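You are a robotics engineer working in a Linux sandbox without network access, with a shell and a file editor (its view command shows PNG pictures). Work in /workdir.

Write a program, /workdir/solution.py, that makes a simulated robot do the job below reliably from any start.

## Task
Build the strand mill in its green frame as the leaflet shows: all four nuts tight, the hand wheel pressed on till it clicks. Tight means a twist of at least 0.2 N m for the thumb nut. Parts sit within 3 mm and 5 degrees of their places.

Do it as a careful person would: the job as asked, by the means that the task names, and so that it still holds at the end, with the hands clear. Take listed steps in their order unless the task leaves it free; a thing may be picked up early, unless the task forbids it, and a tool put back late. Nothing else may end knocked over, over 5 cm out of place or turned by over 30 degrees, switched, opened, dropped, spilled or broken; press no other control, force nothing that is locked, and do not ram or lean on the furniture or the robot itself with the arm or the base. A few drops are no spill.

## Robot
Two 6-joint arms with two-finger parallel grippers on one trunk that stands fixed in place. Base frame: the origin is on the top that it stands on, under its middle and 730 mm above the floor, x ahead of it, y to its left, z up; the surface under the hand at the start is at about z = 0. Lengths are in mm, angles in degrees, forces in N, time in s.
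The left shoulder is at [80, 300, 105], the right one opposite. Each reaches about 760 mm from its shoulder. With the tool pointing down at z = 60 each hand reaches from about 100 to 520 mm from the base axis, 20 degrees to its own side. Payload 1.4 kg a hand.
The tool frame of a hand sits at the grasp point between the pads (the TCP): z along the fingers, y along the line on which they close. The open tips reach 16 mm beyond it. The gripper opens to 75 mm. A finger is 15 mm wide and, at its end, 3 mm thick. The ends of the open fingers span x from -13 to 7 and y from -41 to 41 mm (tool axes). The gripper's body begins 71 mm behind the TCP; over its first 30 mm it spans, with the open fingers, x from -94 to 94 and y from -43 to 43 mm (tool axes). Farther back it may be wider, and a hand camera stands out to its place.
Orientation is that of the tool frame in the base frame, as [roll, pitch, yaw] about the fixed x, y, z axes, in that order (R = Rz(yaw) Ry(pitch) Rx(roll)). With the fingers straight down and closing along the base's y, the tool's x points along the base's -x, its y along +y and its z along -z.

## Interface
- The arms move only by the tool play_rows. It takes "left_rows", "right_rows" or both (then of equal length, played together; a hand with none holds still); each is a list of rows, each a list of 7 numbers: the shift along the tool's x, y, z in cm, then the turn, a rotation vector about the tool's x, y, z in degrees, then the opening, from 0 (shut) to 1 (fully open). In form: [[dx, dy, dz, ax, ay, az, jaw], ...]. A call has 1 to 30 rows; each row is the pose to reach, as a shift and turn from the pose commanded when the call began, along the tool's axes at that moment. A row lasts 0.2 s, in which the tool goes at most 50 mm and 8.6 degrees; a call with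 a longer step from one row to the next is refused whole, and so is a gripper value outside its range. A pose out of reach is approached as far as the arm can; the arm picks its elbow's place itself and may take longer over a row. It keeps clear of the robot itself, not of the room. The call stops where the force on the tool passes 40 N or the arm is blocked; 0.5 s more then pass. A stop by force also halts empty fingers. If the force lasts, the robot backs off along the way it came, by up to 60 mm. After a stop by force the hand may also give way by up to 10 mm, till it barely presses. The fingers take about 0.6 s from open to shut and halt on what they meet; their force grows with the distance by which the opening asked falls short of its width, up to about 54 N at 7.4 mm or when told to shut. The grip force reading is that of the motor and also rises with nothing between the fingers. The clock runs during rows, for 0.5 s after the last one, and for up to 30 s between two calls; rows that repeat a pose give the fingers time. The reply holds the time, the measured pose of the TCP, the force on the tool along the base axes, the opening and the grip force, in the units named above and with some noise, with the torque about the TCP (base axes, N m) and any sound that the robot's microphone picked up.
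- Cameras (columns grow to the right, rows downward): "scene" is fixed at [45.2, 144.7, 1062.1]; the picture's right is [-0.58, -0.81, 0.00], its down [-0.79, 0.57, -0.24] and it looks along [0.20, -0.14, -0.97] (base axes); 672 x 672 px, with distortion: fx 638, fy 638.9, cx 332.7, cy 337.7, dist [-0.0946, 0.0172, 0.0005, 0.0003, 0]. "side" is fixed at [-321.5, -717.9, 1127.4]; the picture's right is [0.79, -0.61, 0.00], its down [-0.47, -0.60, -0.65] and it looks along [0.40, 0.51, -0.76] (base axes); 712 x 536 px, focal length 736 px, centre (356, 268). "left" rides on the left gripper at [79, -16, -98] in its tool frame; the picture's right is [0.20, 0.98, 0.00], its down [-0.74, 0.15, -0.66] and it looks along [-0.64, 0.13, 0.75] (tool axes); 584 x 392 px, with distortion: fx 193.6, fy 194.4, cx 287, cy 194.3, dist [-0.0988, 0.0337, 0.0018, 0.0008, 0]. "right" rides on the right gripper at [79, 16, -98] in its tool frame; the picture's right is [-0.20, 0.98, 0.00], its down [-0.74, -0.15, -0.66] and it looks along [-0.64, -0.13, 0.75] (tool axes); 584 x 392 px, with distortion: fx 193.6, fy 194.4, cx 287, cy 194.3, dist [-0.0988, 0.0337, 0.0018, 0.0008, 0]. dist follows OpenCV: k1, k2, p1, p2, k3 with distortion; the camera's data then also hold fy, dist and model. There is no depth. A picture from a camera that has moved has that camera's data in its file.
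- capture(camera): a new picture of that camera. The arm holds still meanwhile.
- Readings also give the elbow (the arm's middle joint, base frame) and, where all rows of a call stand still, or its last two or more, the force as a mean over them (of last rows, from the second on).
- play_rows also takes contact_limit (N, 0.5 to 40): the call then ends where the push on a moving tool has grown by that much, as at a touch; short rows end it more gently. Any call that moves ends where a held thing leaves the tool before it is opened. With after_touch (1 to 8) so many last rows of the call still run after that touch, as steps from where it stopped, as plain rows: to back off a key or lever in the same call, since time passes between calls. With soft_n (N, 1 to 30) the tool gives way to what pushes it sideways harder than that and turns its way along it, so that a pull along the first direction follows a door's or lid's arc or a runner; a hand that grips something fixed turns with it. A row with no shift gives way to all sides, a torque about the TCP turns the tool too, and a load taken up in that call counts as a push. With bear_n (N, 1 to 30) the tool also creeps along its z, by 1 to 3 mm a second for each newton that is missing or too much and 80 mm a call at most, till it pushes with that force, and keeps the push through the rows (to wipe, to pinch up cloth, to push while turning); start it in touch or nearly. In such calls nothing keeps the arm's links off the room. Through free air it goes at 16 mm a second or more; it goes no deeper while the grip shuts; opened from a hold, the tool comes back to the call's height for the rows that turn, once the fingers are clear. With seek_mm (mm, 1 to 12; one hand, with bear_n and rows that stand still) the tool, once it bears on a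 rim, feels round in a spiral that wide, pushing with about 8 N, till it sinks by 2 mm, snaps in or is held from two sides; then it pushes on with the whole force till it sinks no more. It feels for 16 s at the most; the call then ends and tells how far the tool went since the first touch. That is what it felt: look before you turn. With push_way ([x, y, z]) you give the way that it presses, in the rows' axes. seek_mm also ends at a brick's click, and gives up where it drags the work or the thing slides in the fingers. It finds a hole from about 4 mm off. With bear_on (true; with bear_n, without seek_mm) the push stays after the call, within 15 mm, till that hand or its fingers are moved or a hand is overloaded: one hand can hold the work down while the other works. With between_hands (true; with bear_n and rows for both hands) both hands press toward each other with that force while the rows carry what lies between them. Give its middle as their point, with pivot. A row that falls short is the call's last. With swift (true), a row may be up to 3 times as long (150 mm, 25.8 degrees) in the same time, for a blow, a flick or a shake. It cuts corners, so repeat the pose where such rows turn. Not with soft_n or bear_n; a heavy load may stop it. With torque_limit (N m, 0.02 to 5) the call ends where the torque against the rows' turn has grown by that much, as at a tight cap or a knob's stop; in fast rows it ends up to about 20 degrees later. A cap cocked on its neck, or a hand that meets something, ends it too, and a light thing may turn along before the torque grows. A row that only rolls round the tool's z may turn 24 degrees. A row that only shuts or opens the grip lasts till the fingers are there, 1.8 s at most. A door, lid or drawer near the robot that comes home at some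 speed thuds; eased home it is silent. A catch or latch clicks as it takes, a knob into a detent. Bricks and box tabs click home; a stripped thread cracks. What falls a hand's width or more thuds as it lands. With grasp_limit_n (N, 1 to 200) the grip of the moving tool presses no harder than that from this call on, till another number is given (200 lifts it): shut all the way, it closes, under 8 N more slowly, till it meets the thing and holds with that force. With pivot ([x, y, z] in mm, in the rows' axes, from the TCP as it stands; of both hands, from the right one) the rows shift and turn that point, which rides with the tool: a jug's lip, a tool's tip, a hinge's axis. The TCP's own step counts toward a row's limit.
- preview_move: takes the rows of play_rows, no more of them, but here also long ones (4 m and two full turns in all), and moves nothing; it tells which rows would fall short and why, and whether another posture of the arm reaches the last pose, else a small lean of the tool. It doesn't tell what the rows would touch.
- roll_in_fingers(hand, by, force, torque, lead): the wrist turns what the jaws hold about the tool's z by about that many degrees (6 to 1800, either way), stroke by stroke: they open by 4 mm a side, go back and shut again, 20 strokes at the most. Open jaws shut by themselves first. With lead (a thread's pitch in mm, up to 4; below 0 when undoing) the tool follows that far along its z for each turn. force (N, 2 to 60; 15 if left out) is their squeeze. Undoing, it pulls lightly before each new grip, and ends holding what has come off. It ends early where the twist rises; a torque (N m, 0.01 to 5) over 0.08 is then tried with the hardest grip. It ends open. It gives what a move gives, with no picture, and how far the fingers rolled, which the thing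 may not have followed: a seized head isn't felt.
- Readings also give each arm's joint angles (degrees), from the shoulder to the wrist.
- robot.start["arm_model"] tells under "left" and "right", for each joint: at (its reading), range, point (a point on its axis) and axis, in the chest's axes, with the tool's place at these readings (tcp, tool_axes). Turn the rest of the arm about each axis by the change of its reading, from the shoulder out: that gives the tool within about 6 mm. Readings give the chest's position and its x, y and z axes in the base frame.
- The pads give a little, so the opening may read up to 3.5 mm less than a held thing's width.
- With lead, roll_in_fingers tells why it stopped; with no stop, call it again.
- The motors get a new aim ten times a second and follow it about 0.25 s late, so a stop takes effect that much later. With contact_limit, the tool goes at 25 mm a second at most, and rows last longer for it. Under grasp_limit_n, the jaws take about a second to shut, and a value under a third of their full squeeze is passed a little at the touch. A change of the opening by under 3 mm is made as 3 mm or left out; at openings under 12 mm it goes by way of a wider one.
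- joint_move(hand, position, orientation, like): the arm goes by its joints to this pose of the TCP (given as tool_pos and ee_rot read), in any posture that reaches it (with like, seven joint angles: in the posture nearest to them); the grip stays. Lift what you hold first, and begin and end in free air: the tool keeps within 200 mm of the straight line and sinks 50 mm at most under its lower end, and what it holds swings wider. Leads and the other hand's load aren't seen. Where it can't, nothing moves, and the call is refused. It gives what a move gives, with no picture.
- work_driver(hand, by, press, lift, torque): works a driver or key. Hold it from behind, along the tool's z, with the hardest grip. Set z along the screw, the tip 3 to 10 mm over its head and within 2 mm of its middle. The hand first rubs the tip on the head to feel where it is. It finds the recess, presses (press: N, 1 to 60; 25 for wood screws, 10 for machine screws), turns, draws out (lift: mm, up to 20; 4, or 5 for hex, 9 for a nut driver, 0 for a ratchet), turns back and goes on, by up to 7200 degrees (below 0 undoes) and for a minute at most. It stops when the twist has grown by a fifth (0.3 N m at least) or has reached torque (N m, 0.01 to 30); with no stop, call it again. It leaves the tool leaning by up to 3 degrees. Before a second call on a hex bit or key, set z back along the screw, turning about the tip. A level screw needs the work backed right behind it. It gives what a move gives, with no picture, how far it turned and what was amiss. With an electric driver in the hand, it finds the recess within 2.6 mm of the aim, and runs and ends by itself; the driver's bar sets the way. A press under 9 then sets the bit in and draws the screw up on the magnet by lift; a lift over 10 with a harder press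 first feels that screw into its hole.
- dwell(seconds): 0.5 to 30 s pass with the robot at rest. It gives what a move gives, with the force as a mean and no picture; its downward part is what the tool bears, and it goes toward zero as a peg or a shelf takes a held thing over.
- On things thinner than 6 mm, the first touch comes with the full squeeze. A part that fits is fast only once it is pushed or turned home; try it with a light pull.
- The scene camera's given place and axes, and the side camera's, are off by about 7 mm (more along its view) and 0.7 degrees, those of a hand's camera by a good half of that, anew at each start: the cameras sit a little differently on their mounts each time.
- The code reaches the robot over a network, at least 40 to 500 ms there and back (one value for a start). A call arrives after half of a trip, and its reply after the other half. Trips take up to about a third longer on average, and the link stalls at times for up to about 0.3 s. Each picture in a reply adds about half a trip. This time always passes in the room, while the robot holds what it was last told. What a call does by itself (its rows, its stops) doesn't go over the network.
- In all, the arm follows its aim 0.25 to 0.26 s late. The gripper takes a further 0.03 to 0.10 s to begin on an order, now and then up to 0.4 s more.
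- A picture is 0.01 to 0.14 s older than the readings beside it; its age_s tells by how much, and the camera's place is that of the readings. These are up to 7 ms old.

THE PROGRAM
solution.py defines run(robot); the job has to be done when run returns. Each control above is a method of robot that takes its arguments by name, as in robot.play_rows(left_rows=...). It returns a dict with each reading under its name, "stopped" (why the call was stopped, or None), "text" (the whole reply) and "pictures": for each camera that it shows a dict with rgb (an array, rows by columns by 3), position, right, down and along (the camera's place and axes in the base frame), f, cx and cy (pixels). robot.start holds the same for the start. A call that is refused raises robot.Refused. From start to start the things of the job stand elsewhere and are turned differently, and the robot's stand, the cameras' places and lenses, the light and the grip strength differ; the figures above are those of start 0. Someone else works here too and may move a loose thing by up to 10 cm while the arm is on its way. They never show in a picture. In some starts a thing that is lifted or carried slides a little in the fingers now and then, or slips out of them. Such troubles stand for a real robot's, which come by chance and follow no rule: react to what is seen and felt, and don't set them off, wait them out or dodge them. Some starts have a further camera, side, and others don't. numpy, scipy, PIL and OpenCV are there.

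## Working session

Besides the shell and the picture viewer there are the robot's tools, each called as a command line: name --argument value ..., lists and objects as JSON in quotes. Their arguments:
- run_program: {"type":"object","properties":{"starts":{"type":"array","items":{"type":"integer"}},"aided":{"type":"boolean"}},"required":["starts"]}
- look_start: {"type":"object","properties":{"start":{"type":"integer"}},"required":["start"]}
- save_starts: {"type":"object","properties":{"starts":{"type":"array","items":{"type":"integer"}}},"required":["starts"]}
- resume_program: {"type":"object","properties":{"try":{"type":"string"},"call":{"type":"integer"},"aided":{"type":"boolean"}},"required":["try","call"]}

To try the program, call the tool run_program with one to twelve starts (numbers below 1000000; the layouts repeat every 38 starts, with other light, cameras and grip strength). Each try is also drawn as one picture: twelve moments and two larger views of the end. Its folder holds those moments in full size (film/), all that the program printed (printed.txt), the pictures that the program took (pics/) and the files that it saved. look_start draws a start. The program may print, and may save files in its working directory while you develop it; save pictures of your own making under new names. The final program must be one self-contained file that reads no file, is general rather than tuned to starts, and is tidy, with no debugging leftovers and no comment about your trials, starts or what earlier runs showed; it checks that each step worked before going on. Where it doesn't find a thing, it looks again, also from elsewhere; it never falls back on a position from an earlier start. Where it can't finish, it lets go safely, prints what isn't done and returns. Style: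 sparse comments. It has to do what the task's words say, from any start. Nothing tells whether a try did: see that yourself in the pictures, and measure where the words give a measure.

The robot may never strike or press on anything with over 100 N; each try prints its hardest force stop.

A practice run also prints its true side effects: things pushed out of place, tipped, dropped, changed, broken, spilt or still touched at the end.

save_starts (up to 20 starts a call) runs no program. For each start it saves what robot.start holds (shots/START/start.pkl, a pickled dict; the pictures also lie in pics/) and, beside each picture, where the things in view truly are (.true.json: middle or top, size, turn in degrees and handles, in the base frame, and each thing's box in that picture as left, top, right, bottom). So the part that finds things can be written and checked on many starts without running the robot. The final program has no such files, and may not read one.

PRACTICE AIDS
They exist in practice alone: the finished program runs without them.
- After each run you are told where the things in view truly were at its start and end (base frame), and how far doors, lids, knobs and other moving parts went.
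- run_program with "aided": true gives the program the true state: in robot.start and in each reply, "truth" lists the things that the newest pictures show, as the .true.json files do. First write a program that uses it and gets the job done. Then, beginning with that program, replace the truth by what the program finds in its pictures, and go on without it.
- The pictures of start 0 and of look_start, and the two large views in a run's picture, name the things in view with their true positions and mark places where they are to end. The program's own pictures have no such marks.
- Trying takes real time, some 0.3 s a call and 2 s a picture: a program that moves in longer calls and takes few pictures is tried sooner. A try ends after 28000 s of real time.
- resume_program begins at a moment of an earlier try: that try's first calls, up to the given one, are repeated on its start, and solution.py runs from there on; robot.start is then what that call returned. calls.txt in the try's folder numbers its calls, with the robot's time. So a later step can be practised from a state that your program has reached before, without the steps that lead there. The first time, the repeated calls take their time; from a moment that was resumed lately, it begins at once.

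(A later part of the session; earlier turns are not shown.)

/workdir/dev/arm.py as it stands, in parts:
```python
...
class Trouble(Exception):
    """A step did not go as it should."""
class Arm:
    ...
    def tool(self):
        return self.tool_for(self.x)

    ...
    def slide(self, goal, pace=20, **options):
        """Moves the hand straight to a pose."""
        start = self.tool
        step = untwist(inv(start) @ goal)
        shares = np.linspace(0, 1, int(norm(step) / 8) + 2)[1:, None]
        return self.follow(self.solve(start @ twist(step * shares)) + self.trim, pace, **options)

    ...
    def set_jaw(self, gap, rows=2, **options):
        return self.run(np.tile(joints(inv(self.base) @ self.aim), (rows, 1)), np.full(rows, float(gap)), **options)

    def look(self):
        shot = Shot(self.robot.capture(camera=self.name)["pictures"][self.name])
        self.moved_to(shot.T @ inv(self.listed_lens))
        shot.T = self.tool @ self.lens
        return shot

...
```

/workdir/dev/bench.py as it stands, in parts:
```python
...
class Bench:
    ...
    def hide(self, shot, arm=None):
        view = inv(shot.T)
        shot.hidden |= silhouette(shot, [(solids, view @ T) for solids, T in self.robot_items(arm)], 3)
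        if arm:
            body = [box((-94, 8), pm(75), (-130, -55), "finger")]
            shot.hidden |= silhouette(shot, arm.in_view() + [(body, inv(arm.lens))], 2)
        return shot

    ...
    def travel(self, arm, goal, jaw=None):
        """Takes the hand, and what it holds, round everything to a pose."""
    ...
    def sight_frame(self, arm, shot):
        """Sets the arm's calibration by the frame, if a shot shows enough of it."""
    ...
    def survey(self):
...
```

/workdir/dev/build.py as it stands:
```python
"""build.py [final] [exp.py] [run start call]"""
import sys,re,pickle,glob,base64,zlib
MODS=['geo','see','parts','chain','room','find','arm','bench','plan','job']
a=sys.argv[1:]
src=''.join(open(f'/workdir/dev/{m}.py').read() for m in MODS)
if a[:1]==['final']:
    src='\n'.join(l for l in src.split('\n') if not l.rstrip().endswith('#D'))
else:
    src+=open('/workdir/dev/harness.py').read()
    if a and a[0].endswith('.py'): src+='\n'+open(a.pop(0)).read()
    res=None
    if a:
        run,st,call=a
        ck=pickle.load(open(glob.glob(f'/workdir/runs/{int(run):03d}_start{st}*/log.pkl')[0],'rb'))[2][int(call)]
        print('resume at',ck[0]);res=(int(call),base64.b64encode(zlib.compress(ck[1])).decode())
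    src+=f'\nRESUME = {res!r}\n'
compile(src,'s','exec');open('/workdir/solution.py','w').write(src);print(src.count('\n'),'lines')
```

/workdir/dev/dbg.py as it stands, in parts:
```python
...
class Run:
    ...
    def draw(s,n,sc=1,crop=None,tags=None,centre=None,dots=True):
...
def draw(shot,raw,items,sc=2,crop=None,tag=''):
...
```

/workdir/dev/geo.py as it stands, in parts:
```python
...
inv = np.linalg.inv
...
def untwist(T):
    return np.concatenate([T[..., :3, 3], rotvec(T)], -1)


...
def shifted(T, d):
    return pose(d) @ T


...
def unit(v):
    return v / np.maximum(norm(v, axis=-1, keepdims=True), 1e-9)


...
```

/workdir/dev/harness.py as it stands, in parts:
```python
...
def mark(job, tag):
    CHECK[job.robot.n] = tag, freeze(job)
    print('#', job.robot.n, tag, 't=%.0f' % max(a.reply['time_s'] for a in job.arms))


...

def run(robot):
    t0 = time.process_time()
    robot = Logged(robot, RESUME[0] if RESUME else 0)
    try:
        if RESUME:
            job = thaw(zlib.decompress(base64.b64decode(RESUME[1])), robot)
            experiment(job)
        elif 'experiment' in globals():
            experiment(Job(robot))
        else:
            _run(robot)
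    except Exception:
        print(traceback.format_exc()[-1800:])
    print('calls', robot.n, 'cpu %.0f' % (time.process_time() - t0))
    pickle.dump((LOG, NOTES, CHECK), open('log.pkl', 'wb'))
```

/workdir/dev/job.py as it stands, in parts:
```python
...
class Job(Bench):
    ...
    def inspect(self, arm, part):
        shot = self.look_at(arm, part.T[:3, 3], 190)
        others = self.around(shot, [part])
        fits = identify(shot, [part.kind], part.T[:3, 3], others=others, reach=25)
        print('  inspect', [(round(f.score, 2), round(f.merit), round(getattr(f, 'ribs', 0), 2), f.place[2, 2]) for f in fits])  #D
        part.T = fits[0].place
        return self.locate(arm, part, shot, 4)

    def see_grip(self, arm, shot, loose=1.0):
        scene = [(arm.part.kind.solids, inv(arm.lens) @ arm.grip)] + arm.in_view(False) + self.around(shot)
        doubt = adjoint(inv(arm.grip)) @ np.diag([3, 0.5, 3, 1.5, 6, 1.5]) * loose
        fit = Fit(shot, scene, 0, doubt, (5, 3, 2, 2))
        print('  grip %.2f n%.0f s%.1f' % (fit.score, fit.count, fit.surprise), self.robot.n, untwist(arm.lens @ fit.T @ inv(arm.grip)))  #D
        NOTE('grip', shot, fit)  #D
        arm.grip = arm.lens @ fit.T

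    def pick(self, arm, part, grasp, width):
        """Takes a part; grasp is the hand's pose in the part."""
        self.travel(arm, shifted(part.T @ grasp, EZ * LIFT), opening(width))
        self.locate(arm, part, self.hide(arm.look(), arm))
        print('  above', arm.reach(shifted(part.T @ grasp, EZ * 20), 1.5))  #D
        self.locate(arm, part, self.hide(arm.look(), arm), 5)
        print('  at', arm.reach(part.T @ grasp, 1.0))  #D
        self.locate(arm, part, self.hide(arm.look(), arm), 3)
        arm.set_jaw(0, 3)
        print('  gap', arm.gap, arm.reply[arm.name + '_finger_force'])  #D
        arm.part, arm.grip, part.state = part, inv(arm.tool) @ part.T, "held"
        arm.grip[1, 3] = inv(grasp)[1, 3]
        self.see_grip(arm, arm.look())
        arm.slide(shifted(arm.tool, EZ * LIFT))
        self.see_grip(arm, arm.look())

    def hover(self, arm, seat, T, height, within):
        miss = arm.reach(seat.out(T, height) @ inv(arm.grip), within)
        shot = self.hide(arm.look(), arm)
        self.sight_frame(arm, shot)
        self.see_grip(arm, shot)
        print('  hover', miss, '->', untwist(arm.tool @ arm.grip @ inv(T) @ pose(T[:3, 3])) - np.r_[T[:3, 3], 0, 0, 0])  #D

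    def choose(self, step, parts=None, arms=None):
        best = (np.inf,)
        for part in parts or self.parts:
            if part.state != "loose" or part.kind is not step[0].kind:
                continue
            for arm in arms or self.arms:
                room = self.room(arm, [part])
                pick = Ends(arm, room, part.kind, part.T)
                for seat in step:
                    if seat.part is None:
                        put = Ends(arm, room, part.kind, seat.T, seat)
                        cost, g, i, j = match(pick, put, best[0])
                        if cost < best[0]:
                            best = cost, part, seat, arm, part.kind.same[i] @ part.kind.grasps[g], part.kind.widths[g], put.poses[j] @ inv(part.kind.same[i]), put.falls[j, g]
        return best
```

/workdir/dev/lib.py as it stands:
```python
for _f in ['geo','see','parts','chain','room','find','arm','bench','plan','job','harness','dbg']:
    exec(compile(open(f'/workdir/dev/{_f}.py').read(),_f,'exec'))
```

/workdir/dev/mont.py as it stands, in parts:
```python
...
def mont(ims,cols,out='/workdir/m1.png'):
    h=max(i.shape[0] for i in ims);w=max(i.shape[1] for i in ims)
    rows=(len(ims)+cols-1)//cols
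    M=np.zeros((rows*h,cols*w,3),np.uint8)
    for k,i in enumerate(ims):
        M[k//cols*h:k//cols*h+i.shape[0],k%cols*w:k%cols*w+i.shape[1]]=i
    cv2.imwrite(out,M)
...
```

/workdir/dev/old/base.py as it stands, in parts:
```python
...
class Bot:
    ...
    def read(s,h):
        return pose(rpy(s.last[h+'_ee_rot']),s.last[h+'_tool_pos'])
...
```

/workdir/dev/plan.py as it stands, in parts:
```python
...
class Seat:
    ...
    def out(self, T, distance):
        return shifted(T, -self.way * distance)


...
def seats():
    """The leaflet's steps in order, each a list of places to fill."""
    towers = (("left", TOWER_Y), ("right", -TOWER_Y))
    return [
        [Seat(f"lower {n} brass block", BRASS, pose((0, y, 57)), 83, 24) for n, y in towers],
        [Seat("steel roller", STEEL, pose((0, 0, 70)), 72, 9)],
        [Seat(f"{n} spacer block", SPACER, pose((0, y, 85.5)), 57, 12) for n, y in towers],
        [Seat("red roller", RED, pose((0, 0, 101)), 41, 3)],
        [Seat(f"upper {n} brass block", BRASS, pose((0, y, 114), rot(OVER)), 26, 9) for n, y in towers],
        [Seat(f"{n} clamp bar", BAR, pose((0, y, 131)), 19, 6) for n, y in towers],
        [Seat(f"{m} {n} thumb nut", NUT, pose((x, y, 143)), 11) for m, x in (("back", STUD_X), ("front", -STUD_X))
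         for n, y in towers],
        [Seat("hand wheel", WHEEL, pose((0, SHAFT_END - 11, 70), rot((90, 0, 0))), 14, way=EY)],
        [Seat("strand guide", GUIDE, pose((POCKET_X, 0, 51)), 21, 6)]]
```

run_program --starts '[0,2]' --aided true

```text
start 0: the program ran to its end; ended at 85 s after 57 calls; force stops 0; side effects: sm lower0 is still touched; picture: runs/009_start0/film.png
truly, at the start (base frame, mm): brass bearing block middle [187.0, 70.0, 13.0], turned -85.0 degrees; black spacer block middle [121.0, 129.0, 16.0], turned -109.0 degrees; brass bearing block middle [382.0, 41.0, 13.0], turned -79.0 degrees; brass bearing block middle [121.0, 46.0, 13.0], turned 6.0 degrees; black spacer block middle [95.0, -152.0, 16.0], turned 145.0 degrees; brass bearing block middle [285.0, 135.0, 13.0], turned -94.0 degrees; steel roller middle [253.0, 234.0, 25.0], turned 0.0 degrees; red rubber roller middle [317.0, 245.0, 25.0], turned 0.0 degrees; clamp bar middle [365.0, -246.0, 18.0], turned -90.0 degrees; clamp bar middle [365.0, -304.0, 18.0], turned -90.0 degrees; blue strand guide middle [335.0, -410.0, 46.0], turned -90.0 degrees; thumb nut middle [493.0, -278.0, 8.0], turned 157.0 degrees; thumb nut middle [406.0, -181.0, 8.0], turned -20.0 degrees; thumb nut middle [241.0, 37.0, 8.0], turned 27.0 degrees; thumb nut middle [132.0, -243.0, 8.0], turned 78.0 degrees; wooden hand wheel middle [228.0, -381.0, 16.0], turned -35.0 degrees
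truly, at the end (base frame, mm): brass bearing block middle [335.0, -135.0, 136.0], turned -90.0 degrees; black spacer block middle [121.0, 129.0, 16.0], turned -109.0 degrees; brass bearing block middle [382.0, 41.0, 13.0], turned -79.0 degrees; brass bearing block middle [121.0, 46.0, 13.0], turned 6.0 degrees; black spacer block middle [95.0, -152.0, 16.0], turned 145.0 degrees; brass bearing block middle [285.0, 135.0, 13.0], turned -94.0 degrees; steel roller middle [253.0, 234.0, 25.0], turned 0.0 degrees; red rubber roller middle [317.0, 245.0, 25.0], turned 0.0 degrees; clamp bar middle [365.0, -246.0, 18.0], turned -90.0 degrees; clamp bar middle [365.0, -304.0, 18.0], turned -90.0 degrees; blue strand guide middle [335.0, -410.0, 46.0], turned -90.0 degrees; thumb nut middle [493.0, -278.0, 8.0], turned 157.0 degrees; thumb nut middle [406.0, -181.0, 8.0], turned -20.0 degrees; thumb nut middle [241.0, 37.0, 8.0], turned 27.0 degrees; thumb nut middle [132.0, -243.0, 8.0], turned 78.0 degrees; wooden hand wheel middle [228.0, -381.0, 16.0], turned -35.0 degrees
.87  0.29 -1.22]
  frame left 0.78 n375 s0.3 True 14 [-0.43  0.16 -0.29  0.04  0.02  0.02]
  frame left 0.78 n270 s1.0 True 16 [-0.61 -1.55  0.2  -0.   -0.08  0.07]
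  frame left 0.79 n320 s1.3 True 18 [-0.15 -0.81 -0.18  0.   -0.    0.2 ]
  frame right 0.78 n311 s0.6 True 21 [ 0.24 -2.74 -0.51  0.2   0.46 -0.01]
  frame right 0.71 n282 s2.5 True 23 [ 1.12  2.14  0.22 -0.    0.27 -0.4 ]
  frame right 0.61 n274 s1.2 True 25 [-0.47 -0.57  0.01 -0.12  0.12 -0.08]
leaflet [162. 114.] -4.0 6.709147150317828
part thumb nut [ 70.46 -90.59   8.  ] 17 1.0 0.72
# 25 surveyed t=53
  inspect [(np.float64(0.68), 78, np.float32(0.83), np.float64(1.0)), (np.float64(0.6), 19, np.float32(0.83), np.float64(-0.9999999999999999))]
  locate brass block 0.68 n94 s0.5 True 27 [-0.42 -0.51  0.07] [-0.12  0.02 -1.02  0.04 -0.08 -0.03]
7.929311287878974 lower right brass block right [   2.59   -0.     18.66 -178.46    0.     23.49] 18.0
  locate brass block 0.67 n78 s1.3 True 29 [-0.1   2.7  -0.17] [ 0.29 -0.24  1.37  0.21  0.07 -0.03]
  above [-0.15  0.84  0.74  0.08  0.09 -0.11]
  locate brass block 0.69 n89 s0.9 True 32 [-0.24  0.52  0.02] [ 0.14  0.06  0.58 -0.    0.1   0.01]
  at [-0.86  0.08  0.34 -0.08 -0.33  0.24]
  locate brass block 0.68 n85 s0.5 True 36 [ 0.3   0.17 -0.21] [ 0.02 -0.06  0.15  0.07  0.1  -0.03]
  gap 18.2 54.4
  grip 0.61 n74 s0.5 38 [ 0.31  0.15 -0.36  0.27 -0.98  0.46]
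  grip 0.75 n91 s0.4 40 [-0.34  0.09  0.55  0.39 -0.38  0.18]
  frame right 0.77 n260 s1.2 True 43 [-0.11  0.5   0.38 -0.02  0.01  0.17]
  grip 0.72 n86 s0.7 43 [-0.09 -0.16  0.25 -0.73 -0.05 -0.51]
  hover [-0.33 -0.52  0.08  0.54 -0.13  0.3 ] -> [ 0.77 -0.13 98.39  0.18 -0.24  0.01]
  frame right 0.74 n271 s1.3 True 46 [-0.43 -0.22 -0.05  0.03 -0.04  0.12]
  grip 0.67 n77 s0.2 46 [-0.06 -0.03  0.09 -0.22  0.15 -0.02]
  hover [-0.56 -0.14  0.05  0.09 -0.1   0.26] -> [ 1.09 -0.53 86.66  0.2   0.   -0.39]
  frame right 0.77 n283 s1.2 True 51 [ 0.03 -0.24  0.    0.01  0.02  0.05]
  grip 0.63 n67 s0.3 51 [-0.12 -0.07  0.09  0.26  0.11  0.34]
  hover [ 0.58  0.46  0.01  0.09 -0.08 -0.12] -> [-0.47  0.3  85.42 -0.25 -0.01 -0.41]
# 51 hover t=80
0 [-0.93  0.09 -0.52] [2.9 1.1 0.7]
-2 [-1.03 -0.21 -1.41] [2.6 2.9 1. ]
-4 [ 0.39 -0.55 -3.15] [3.1 2.4 1.1]
-6 [ 0.54 -0.3  -4.75] [2.9 1.4 1.1]
-8 [ 0.88 -0.67 -6.94] [0.9 0.9 1.6]
  frame right 0.74 n297 s1.2 True 57 [-0.14  0.34 -0.03 -0.03 -0.03  0.01]
  grip 0.63 n60 s0.6 57 [ 0.13  0.18 -0.18 -0.39  0.31 -0.68]
[ 0.37 -0.07 -6.9 ]
calls 57 cpu 7

start 2: the program ran to its end; ended at 99 s after 60 calls; force stops 0; side effects: sm lower0 is still touched; picture: runs/009_start2/film.png
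truly, at the start (base frame, mm): brass bearing block middle [434.0, 122.0, 13.0], turned -44.0 degrees; black spacer block middle [218.0, 12.0, 16.0], turned 135.0 degrees; brass bearing block middle [395.0, 69.0, 13.0], turned -75.0 degrees; brass bearing block middle [126.0, 199.0, 13.0], turned 156.0 degrees; black spacer block middle [197.0, 216.0, 16.0], turned 43.0 degrees; brass bearing block middle [266.0, 72.0, 13.0], turned -121.0 degrees; steel roller middle [253.0, 234.0, 25.0], turned 0.0 degrees; red rubber roller middle [317.0, 245.0, 25.0], turned 0.0 degrees; clamp bar middle [365.0, -246.0, 18.0], turned -90.0 degrees; clamp bar middle [365.0, -304.0, 18.0], turned -90.0 degrees; blue strand guide middle [335.0, -410.0, 46.0], turned -90.0 degrees; thumb nut middle [143.0, -104.0, 8.0], turned 18.0 degrees; thumb nut middle [348.0, 77.0, 8.0], turned -86.0 degrees; thumb nut middle [281.0, -356.0, 8.0], turned -56.0 degrees; thumb nut middle [218.0, -92.0, 8.0], turned 145.0 degrees; wooden hand wheel middle [417.0, -420.0, 16.0], turned 51.0 degrees
truly, at the end (base frame, mm): brass bearing block middle [331.0, -44.0, 142.0], turned -87.0 degrees; black spacer block middle [218.0, 12.0, 16.0], turned 135.0 degrees; brass bearing block middle [395.0, 69.0, 13.0], turned -75.0 degrees; brass bearing block middle [126.0, 199.0, 13.0], turned 156.0 degrees; black spacer block middle [197.0, 216.0, 16.0], turned 43.0 degrees; brass bearing block middle [266.0, 72.0, 13.0], turned -121.0 degrees; steel roller middle [253.0, 234.0, 25.0], turned 0.0 degrees; red rubber roller middle [317.0, 245.0, 25.0], turned 0.0 degrees; clamp bar middle [365.0, -246.0, 18.0], turned -90.0 degrees; clamp bar middle [365.0, -304.0, 18.0], turned -90.0 degrees;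 blue strand guide middle [335.0, -410.0, 46.0], turned -90.0 degrees; thumb nut middle [143.0, -104.0, 8.0], turned 18.0 degrees; thumb nut middle [348.0, 77.0, 8.0], turned -86.0 degrees; thumb nut middle [281.0, -356.0, 8.0], turned -56.0 degrees; thumb nut middle [218.0, -92.0, 8.0], turned 145.0 degrees; wooden hand wheel middle [417.0, -420.0, 16.0], turned 51.0 degrees

  frame right 0.78 n326 s1.8 True 11 [-14.02  -0.97   8.67   0.42   0.1   -4.32]
  frame left 0.86 n370 s0.8 True 14 [-0.27  0.79 -0.33  0.12  0.2  -0.04]
  frame left 0.85 n342 s1.6 True 16 [ 0.9  -0.64  0.62  0.02  0.05  0.13]
  frame left 0.81 n334 s2.1 True 18 [ 0.24 -0.9   0.07  0.14 -0.14  0.22]
  frame right 0.82 n325 s0.8 True 21 [-0.86 -1.13 -0.34  0.1   0.17 -0.15]
  frame right 0.80 n326 s1.1 True 23 [ 0.77  1.25 -0.03  0.15 -0.02  0.03]
  frame right 0.74 n358 s0.8 True 25 [ 0.09  0.55  0.77  0.01 -0.03 -0.05]
leaflet [162.  34.] -5.0 6.77585828880469
# 25 surveyed t=59
  inspect [(np.float64(0.89), 100, np.float32(0.92), np.float64(1.0)), (np.float64(0.78), 25, np.float32(0.92), np.float64(-1.0))]
  locate brass block 0.90 n116 s0.3 True 27 [ 1.64 -0.99  0.01] [-0.7  -0.29 -1.07 -0.02 -0.16  0.02]
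9.925917451819927 lower left brass block right [ -5.     0.    17.66   0.   150.     0.  ] 21.0
  locate brass block 0.67 n104 s0.5 True 29 [0.17 0.76 0.13] [-0.22 -0.24 -0.37 -0.02 -0.14  0.01]
  above [ 0.53  0.77 -0.49  0.33  0.07  0.03]
  locate brass block 0.68 n111 s0.5 True 31 [ 0.61  0.72 -0.03] [ 0.1   0.23  0.27 -0.03  0.01  0.02]
  at [ 0.58 -0.41  0.21  0.29  0.08  0.02]
  locate brass block 0.57 n98 s0.5 True 34 [ 0.03 -0.32  0.38] [-0.05  0.01  0.22  0.01 -0.08 -0.  ]
  gap 18.2 57.2
  grip 0.74 n71 s1.1 36 [-1.34 -0.31  1.27 -0.5   3.08 -0.44]
  grip 0.69 n84 s1.1 38 [-0.5  -0.41  0.84  0.12 -0.43  0.9 ]
  frame right 0.82 n314 s1.9 True 44 [ 1.17  0.61 -0.11  0.04  0.2  -0.27]
  grip 0.63 n77 s0.8 44 [-0.66 -0.17  1.06  0.05  0.91  0.89]
  hover [ 0.59  0.22 -0.03 -0.15  0.09 -0.01] -> [-0.65  0.82 97.14  0.39  1.21 -0.5 ]
  frame right 0.83 n340 s1.1 True 49 [-0.15 -0.3   0.16  0.07 -0.04 -0.03]
  grip 0.58 n63 s0.9 49 [ 0.37  0.   -0.42  0.88 -0.03  0.96]
  hover [-0.35  0.62 -0.33 -0.22 -0.2   0.09] -> [ 0.15  0.19 87.65  0.   -0.26 -1.28]
  frame right 0.83 n325 s1.2 True 54 [ 0.23  0.34 -0.36 -0.08  0.04 -0.02]
  grip 0.70 n54 s0.1 54 [-0.1  -0.01  0.13 -0.04 -0.35  0.13]
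  hover [-1.67  0.41 -0.19  0.02 -0.18 -0.  ] -> [ 1.46  0.82 87.12  0.2  -0.48 -0.02]
# 54 hover t=93
0 [-0.28 -0.29  0.72] [2.  3.2 0.5]
-2 [-0.61 -0.74 -1.49] [0.8 2.4 0.4]
-4 [-0.76 -0.75 -2.55] [1.5 1.6 3.9]
-6 [-0.68 -0.6  -3.04] [-3.  -2.9  3.2]
-8 [-0.62 -0.73 -3.25] [-0.5  0.   8.3]
  frame right 0.81 n327 s1.9 True 60 [-0.32  0.31 -0.42 -0.07 -0.06 -0.  ]
  grip 0.71 n65 s0.6 60 [ 0.45  0.22 -0.14  0.49 -0.59  0.11]
[-0.73 -0.25 -2.72]
calls 60 cpu 7
```

```bash
cd /workdir/dev; python3 - <<'E'
exec(open('lib.py').read())
ims=[]
for st,ns in((0,(40,51,57)),(2,(38,54,60))):
    R=Run(9,st)
    for n in ns:
        ims.append(R.draw(n,4,(520,480),tags=['grip','frame'],dots=n!=ns[-1]))
        print(st,n,[(t['centre'],t['yaw'],t.get('tilt')) for t in R.log[n][2].get('truth',[]) if 'brass' in t['name'] and t['centre'][2]>14])
mont(ims,3)
print(R.log[60][2]['truth'][:2])
E
```

```text
0 40 [([187.0, 71.0, 42.0], -85.0, 0)]
0 51 [([334.0, -135.0, 145.0], -90.0, 2)]
0 57 [([335.0, -135.0, 136.0], -90.0, 1)]
2 38 [([435.0, 121.0, 46.0], -44.0, 0)]
2 54 [([332.0, -43.0, 149.0], -87.0, 4)]
2 60 [([331.0, -44.0, 142.0], -87.0, 4)]
[{'name': 'brass bearing block', 'centre': [331.0, -44.0, 142.0], 'size': [19.0, 29.0, 26.0], 'yaw': -87.0, 'tilt': 4, 'foot_top_z': [128.0, 156.0]}, {'name': 'black spacer block', 'centre': [218.0, 12.0, 16.0], 'size': [19.0, 29.0, 31.0], 'yaw': 135.0, 'tilt': 0, 'foot_top_z': [0.0, 31.0]}]
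```

View /workdir/m1.png

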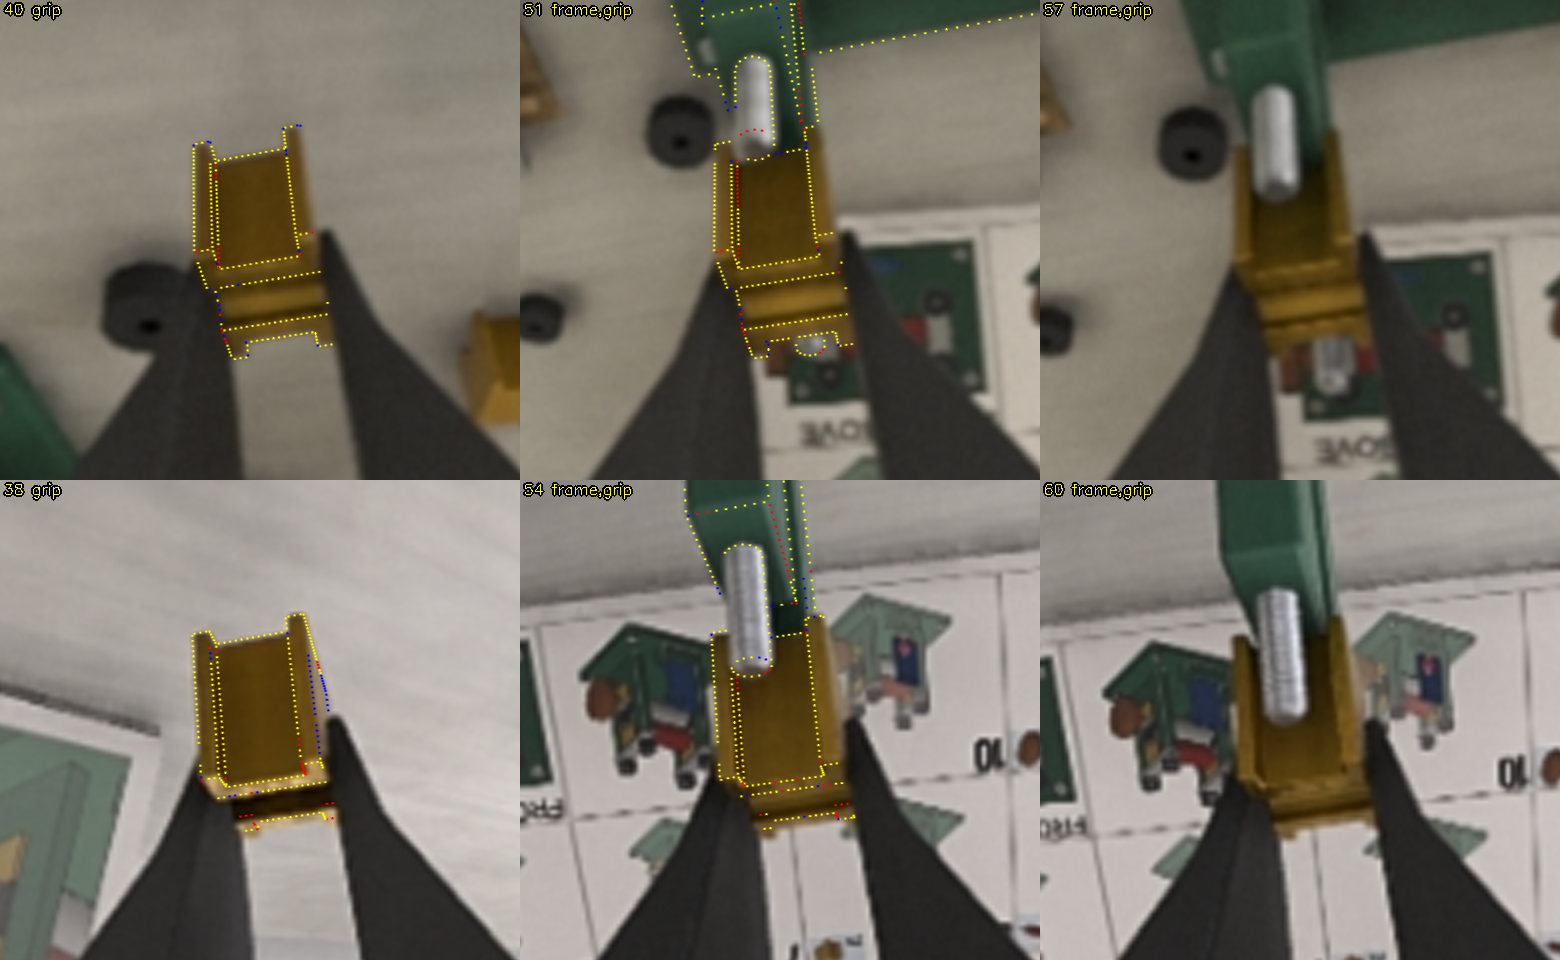

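```bash
cd /workdir/dev; cat > x2.py <<'E'
def tru(job,name='brass'):
    return [(t['centre'],t['yaw'],t.get('tilt'),t.get('foot_top_z')) for t in job.robot.capture(camera=job.x[0].name)['truth'] if name in t['name'] and t['centre'][2]>20]
def experiment(job):
    arm,seat,T,fall,width=job.x
    top=seat.out(T,seat.run)
    def go(x,y,d):
        arm.slide(shifted(top,(x,y,d))@inv(arm.grip),4)
        print((x,y,d),(arm.tool@arm.grip)[:3,3]-top[:3,3],arm.force)
        return (arm.tool@arm.grip)[2,3]-top[2,3]
    go(0,0,-3);go(0,0,-6)
    for x in (0,1,2,3,4,5,6,7):
        z=go(x,0,-7)
        if z<-5.5:break
    print(tru(job))
    if z>-5.5:return
    for d in (-12,-25,-45,-(seat.run-fall)):
        go(x,0,d)
    print(tru(job))
    arm.set_jaw(width+5,3)
    print(tru(job))
    arm.slide(shifted(top,(x,0,20))@inv(arm.grip))
    print(tru(job))
E
python3 build.py x2.py 9 2 54
```

```text
resume at hover
1484 lines
```

resume_program --try "009_start2" --call 54 --aided true

```text
start 2: the program ran to its end; ended at 114 s after 18 calls; force stops 0; side effects: none; picture: runs/010_start2/film.png
truly, at the start (base frame, mm): brass bearing block middle [434.0, 122.0, 13.0], turned -44.0 degrees; black spacer block middle [218.0, 12.0, 16.0], turned 135.0 degrees; brass bearing block middle [395.0, 69.0, 13.0], turned -75.0 degrees; brass bearing block middle [126.0, 199.0, 13.0], turned 156.0 degrees; black spacer block middle [197.0, 216.0, 16.0], turned 43.0 degrees; brass bearing block middle [266.0, 72.0, 13.0], turned -121.0 degrees; steel roller middle [253.0, 234.0, 25.0], turned 0.0 degrees; red rubber roller middle [317.0, 245.0, 25.0], turned 0.0 degrees; clamp bar middle [365.0, -246.0, 18.0], turned -90.0 degrees; clamp bar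 middle [365.0, -304.0, 18.0], turned -90.0 degrees; blue strand guide middle [335.0, -410.0, 46.0], turned -90.0 degrees; thumb nut middle [143.0, -104.0, 8.0], turned 18.0 degrees; thumb nut middle [348.0, 77.0, 8.0], turned -86.0 degrees; thumb nut middle [281.0, -356.0, 8.0], turned -56.0 degrees; thumb nut middle [218.0, -92.0, 8.0], turned 145.0 degrees; wooden hand wheel middle [417.0, -420.0, 16.0], turned 51.0 degrees
truly, at the end (base frame, mm): brass bearing block middle [335.0, -45.0, 58.0], turned -90.0 degrees; black spacer block middle [218.0, 12.0, 16.0], turned 135.0 degrees; brass bearing block middle [395.0, 69.0, 13.0], turned -75.0 degrees; brass bearing block middle [126.0, 199.0, 13.0], turned 156.0 degrees; black spacer block middle [197.0, 216.0, 16.0], turned 43.0 degrees; brass bearing block middle [266.0, 72.0, 13.0], turned -121.0 degrees; steel roller middle [253.0, 234.0, 25.0], turned 0.0 degrees; red rubber roller middle [317.0, 245.0, 25.0], turned 0.0 degrees; clamp bar middle [365.0, -246.0, 18.0], turned -90.0 degrees; clamp bar middle [365.0, -304.0, 18.0], turned -90.0 degrees; blue strand guide middle [335.0, -410.0, 46.0], turned -90.0 degrees; thumb nut middle [143.0, -104.0, 8.0], turned 18.0 degrees; thumb nut middle [348.0, 77.0, 8.0], turned -86.0 degrees; thumb nut middle [281.0, -356.0, 8.0], turned -56.0 degrees; thumb nut middle [218.0, -92.0, 8.0], turned 145.0 degrees; wooden hand wheel middle [417.0, -420.0, 16.0], turned 51.0 degrees
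(0, 0, -3) [-0.35 -0.56 -2.02] [1.1 1.2 1.8]
(0, 0, -6) [-0.35 -0.47 -2.95] [0.  1.6 6.1]
(0, 0, -7) [-0.25 -0.44 -3.04] [-0.1  1.9  6.9]
(1, 0, -7) [-0.35 -0.14 -3.34] [-1.2  0.2  7.7]
(2, 0, -7) [ 0.04 -0.39 -3.24] [-2.   1.4  5.8]
(3, 0, -7) [ 0.4  -0.56 -3.27] [-4.   0.9  8.5]
(4, 0, -7) [ 3.03 -0.39 -4.96] [-1.4 -1.4  0.1]
(5, 0, -7) [ 3.7  -0.42 -5.57] [-1.3 -0.4 -1.6]
[([335.0, -44.0, 139.0], -88.0, 4, [125.0, 153.0])]
(5, 0, -12) [ 3.5  -0.88 -7.09] [-1.5 -0.3 10.8]
(5, 0, -25) [  3.81  -1.28 -12.66] [-8.7 -0.2 22.3]
(5, 0, -45) [  4.08  -1.21 -40.99] [-1.5  0.1  6.5]
(5, 0, np.float64(-62.0)) [  4.22  -1.2  -57.89] [-1.7  0.4  4.7]
[([335.0, -45.0, 88.0], -89.0, 1, [74.0, 101.0])]
[([335.0, -45.0, 58.0], -90.0, 0, [45.0, 71.0])]
[([335.0, -45.0, 58.0], -90.0, 0, [45.0, 71.0])]
calls 72 cpu 0
```

```bash
cd /workdir/dev; python3 - <<'E'
s=open('harness.py').read()
s=s.replace('''def run(robot):
    t0 = time.process_time()
''','''_print = print
OUT = io.StringIO()


def print(*a, **k):
    _print(*a, **k, file=OUT if QUIET else None)


QUIET = False


def say(*a):
    print('>>', *a)
    if QUIET: _print(*a)


def run(robot):
    global QUIET
    QUIET = True
    t0 = time.process_time()
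''').replace("print(traceback.format_exc()[-1800:])","say(traceback.format_exc()[-1200:])").replace("    print('calls', robot.n, 'cpu %.0f' % (time.process_time() - t0))","    say('calls', robot.n, 'cpu %.0f' % (time.process_time() - t0))\n    open('out.txt', 'w').write(OUT.getvalue())")
open('harness.py','w').write(s)
s=open('job.py').read()
s=s.replace('''        arm.grip[1, 3] = inv(grasp)[1, 3]
''','''        arm.grip[1, 3] = inv(grasp)[1, 3]
        self.first = arm.grip  #D
''').replace("np.diag([3, 0.5, 3, 1.5, 6, 1.5]) * loose","np.diag([1, 0.2, 1, 0.2, 0.3, 0.2]) * loose")
s=s.replace('''    def choose(''','''    def press(self, arm, seat, T, depth, pace=4):
        """Asks for the held part to go so far past the seat's mouth; gives how far it trails."""
        goal = seat.out(T, seat.run - depth)
        arm.slide(goal @ inv(arm.grip), pace)
        lag = goal[:3, 3] - (arm.tool @ arm.grip)[:3, 3]
        print('  press', depth, 'lag', lag, 'force', arm.force, self.robot.n)  #D
        return lag

    def feel_in(self, arm, seat, T):
        """Bears lightly on the seat's mouth and feels for it; gives the seat's pose as felt."""
        ray = arm.tool[:3, :3] @ -arm.lens[:3, 3]
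        along = unit(ray - seat.way * (ray @ seat.way))
        across = np.cross(along, seat.way)
        pattern = [(a, b) for b in (0, 0.9, -0.9) for a in (1.5, 3, 4.5, 1.5, -1.5, -3, -4.5, -1.5)]
        offset, depth, blocked = np.zeros(3), 0, None
        while True:
            lag = self.press(arm, seat, shifted(T, offset), depth)
            reached = depth - lag @ seat.way
            if lag @ seat.way < 2.5:
                if reached > 6 and (blocked is None or reached > blocked + 3):
                    return shifted(T, offset - lag + seat.way * (lag @ seat.way))
                depth += 2.5
            elif pattern:
                blocked = reached
                a, b = pattern.pop(0)
                offset = a * along + b * across
            else:
                raise Trouble(f"the {seat.name} does not go in")

    def insert(self, arm, seat, T, fall, width):
        part = arm.part
        self.travel(arm, seat.out(T, seat.run + 16) @ inv(arm.grip))
        self.hover(arm, seat, T, seat.run + 16, 1.5)
        self.hover(arm, seat, T, seat.run + 5, 0.7)
        n = self.robot.n  #D
        felt = self.feel_in(arm, seat, T)
        say(seat.name, arm.name, 'felt', felt[:3, 3] - T[:3, 3], 'in', self.robot.n - n)  #D
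        shot = self.hide(arm.look(), arm)  #D
        self.sight_frame(arm, shot), self.see_grip(arm, shot)  #D
        for depth in np.linspace(10, seat.run - fall, int((seat.run - fall) / 12) + 1):
            lag = self.press(arm, seat, felt, depth, 8)
        arm.set_jaw(width + 6, 3)
        grip, arm.part, part.state, part.T, seat.part = arm.grip, None, "placed", seat.T, part
        arm.slide(seat.out(felt, seat.run + 16) @ inv(grip))
        self.sight_frame(arm, self.hide(arm.look(), arm))

    def choose(''')
open('job.py','w').write(s)
s=open('parts.py').read()
open('parts.py','w').write(s)
s=open('plan.py').read()
for a,b in (("(0, y, 57)","(0, y, 58)"),("(0, 0, 70)","(0, 0, 71)"),("85.5","86.5"),("101)","102)"),("114)","115)"),("131)","132)"),("143)","144)"),("11, 70)","11, 71)")):
    assert a in s;s=s.replace(a,b)
open('plan.py','w').write(s)
E
cat > x1.py <<'E'
def experiment(job):
    job.survey()
    mark(job,'surveyed')
    for step in job.steps[:1]:
      while any(s.part is None for s in step):
        c,part,seat,arm,*_=job.choose(step)
        job.inspect(arm,part)
        c,part,seat,arm,grasp,width,T,fall=job.choose(step,[part],[arm])
        print(c,seat.name,arm.name,untwist(grasp),fall)
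        job.pick(arm,part,grasp,width)
        job.insert(arm,seat,T,fall,width)
        mark(job,seat.name)
E
python3 build.py x1.py
```

```text
1540 lines
```

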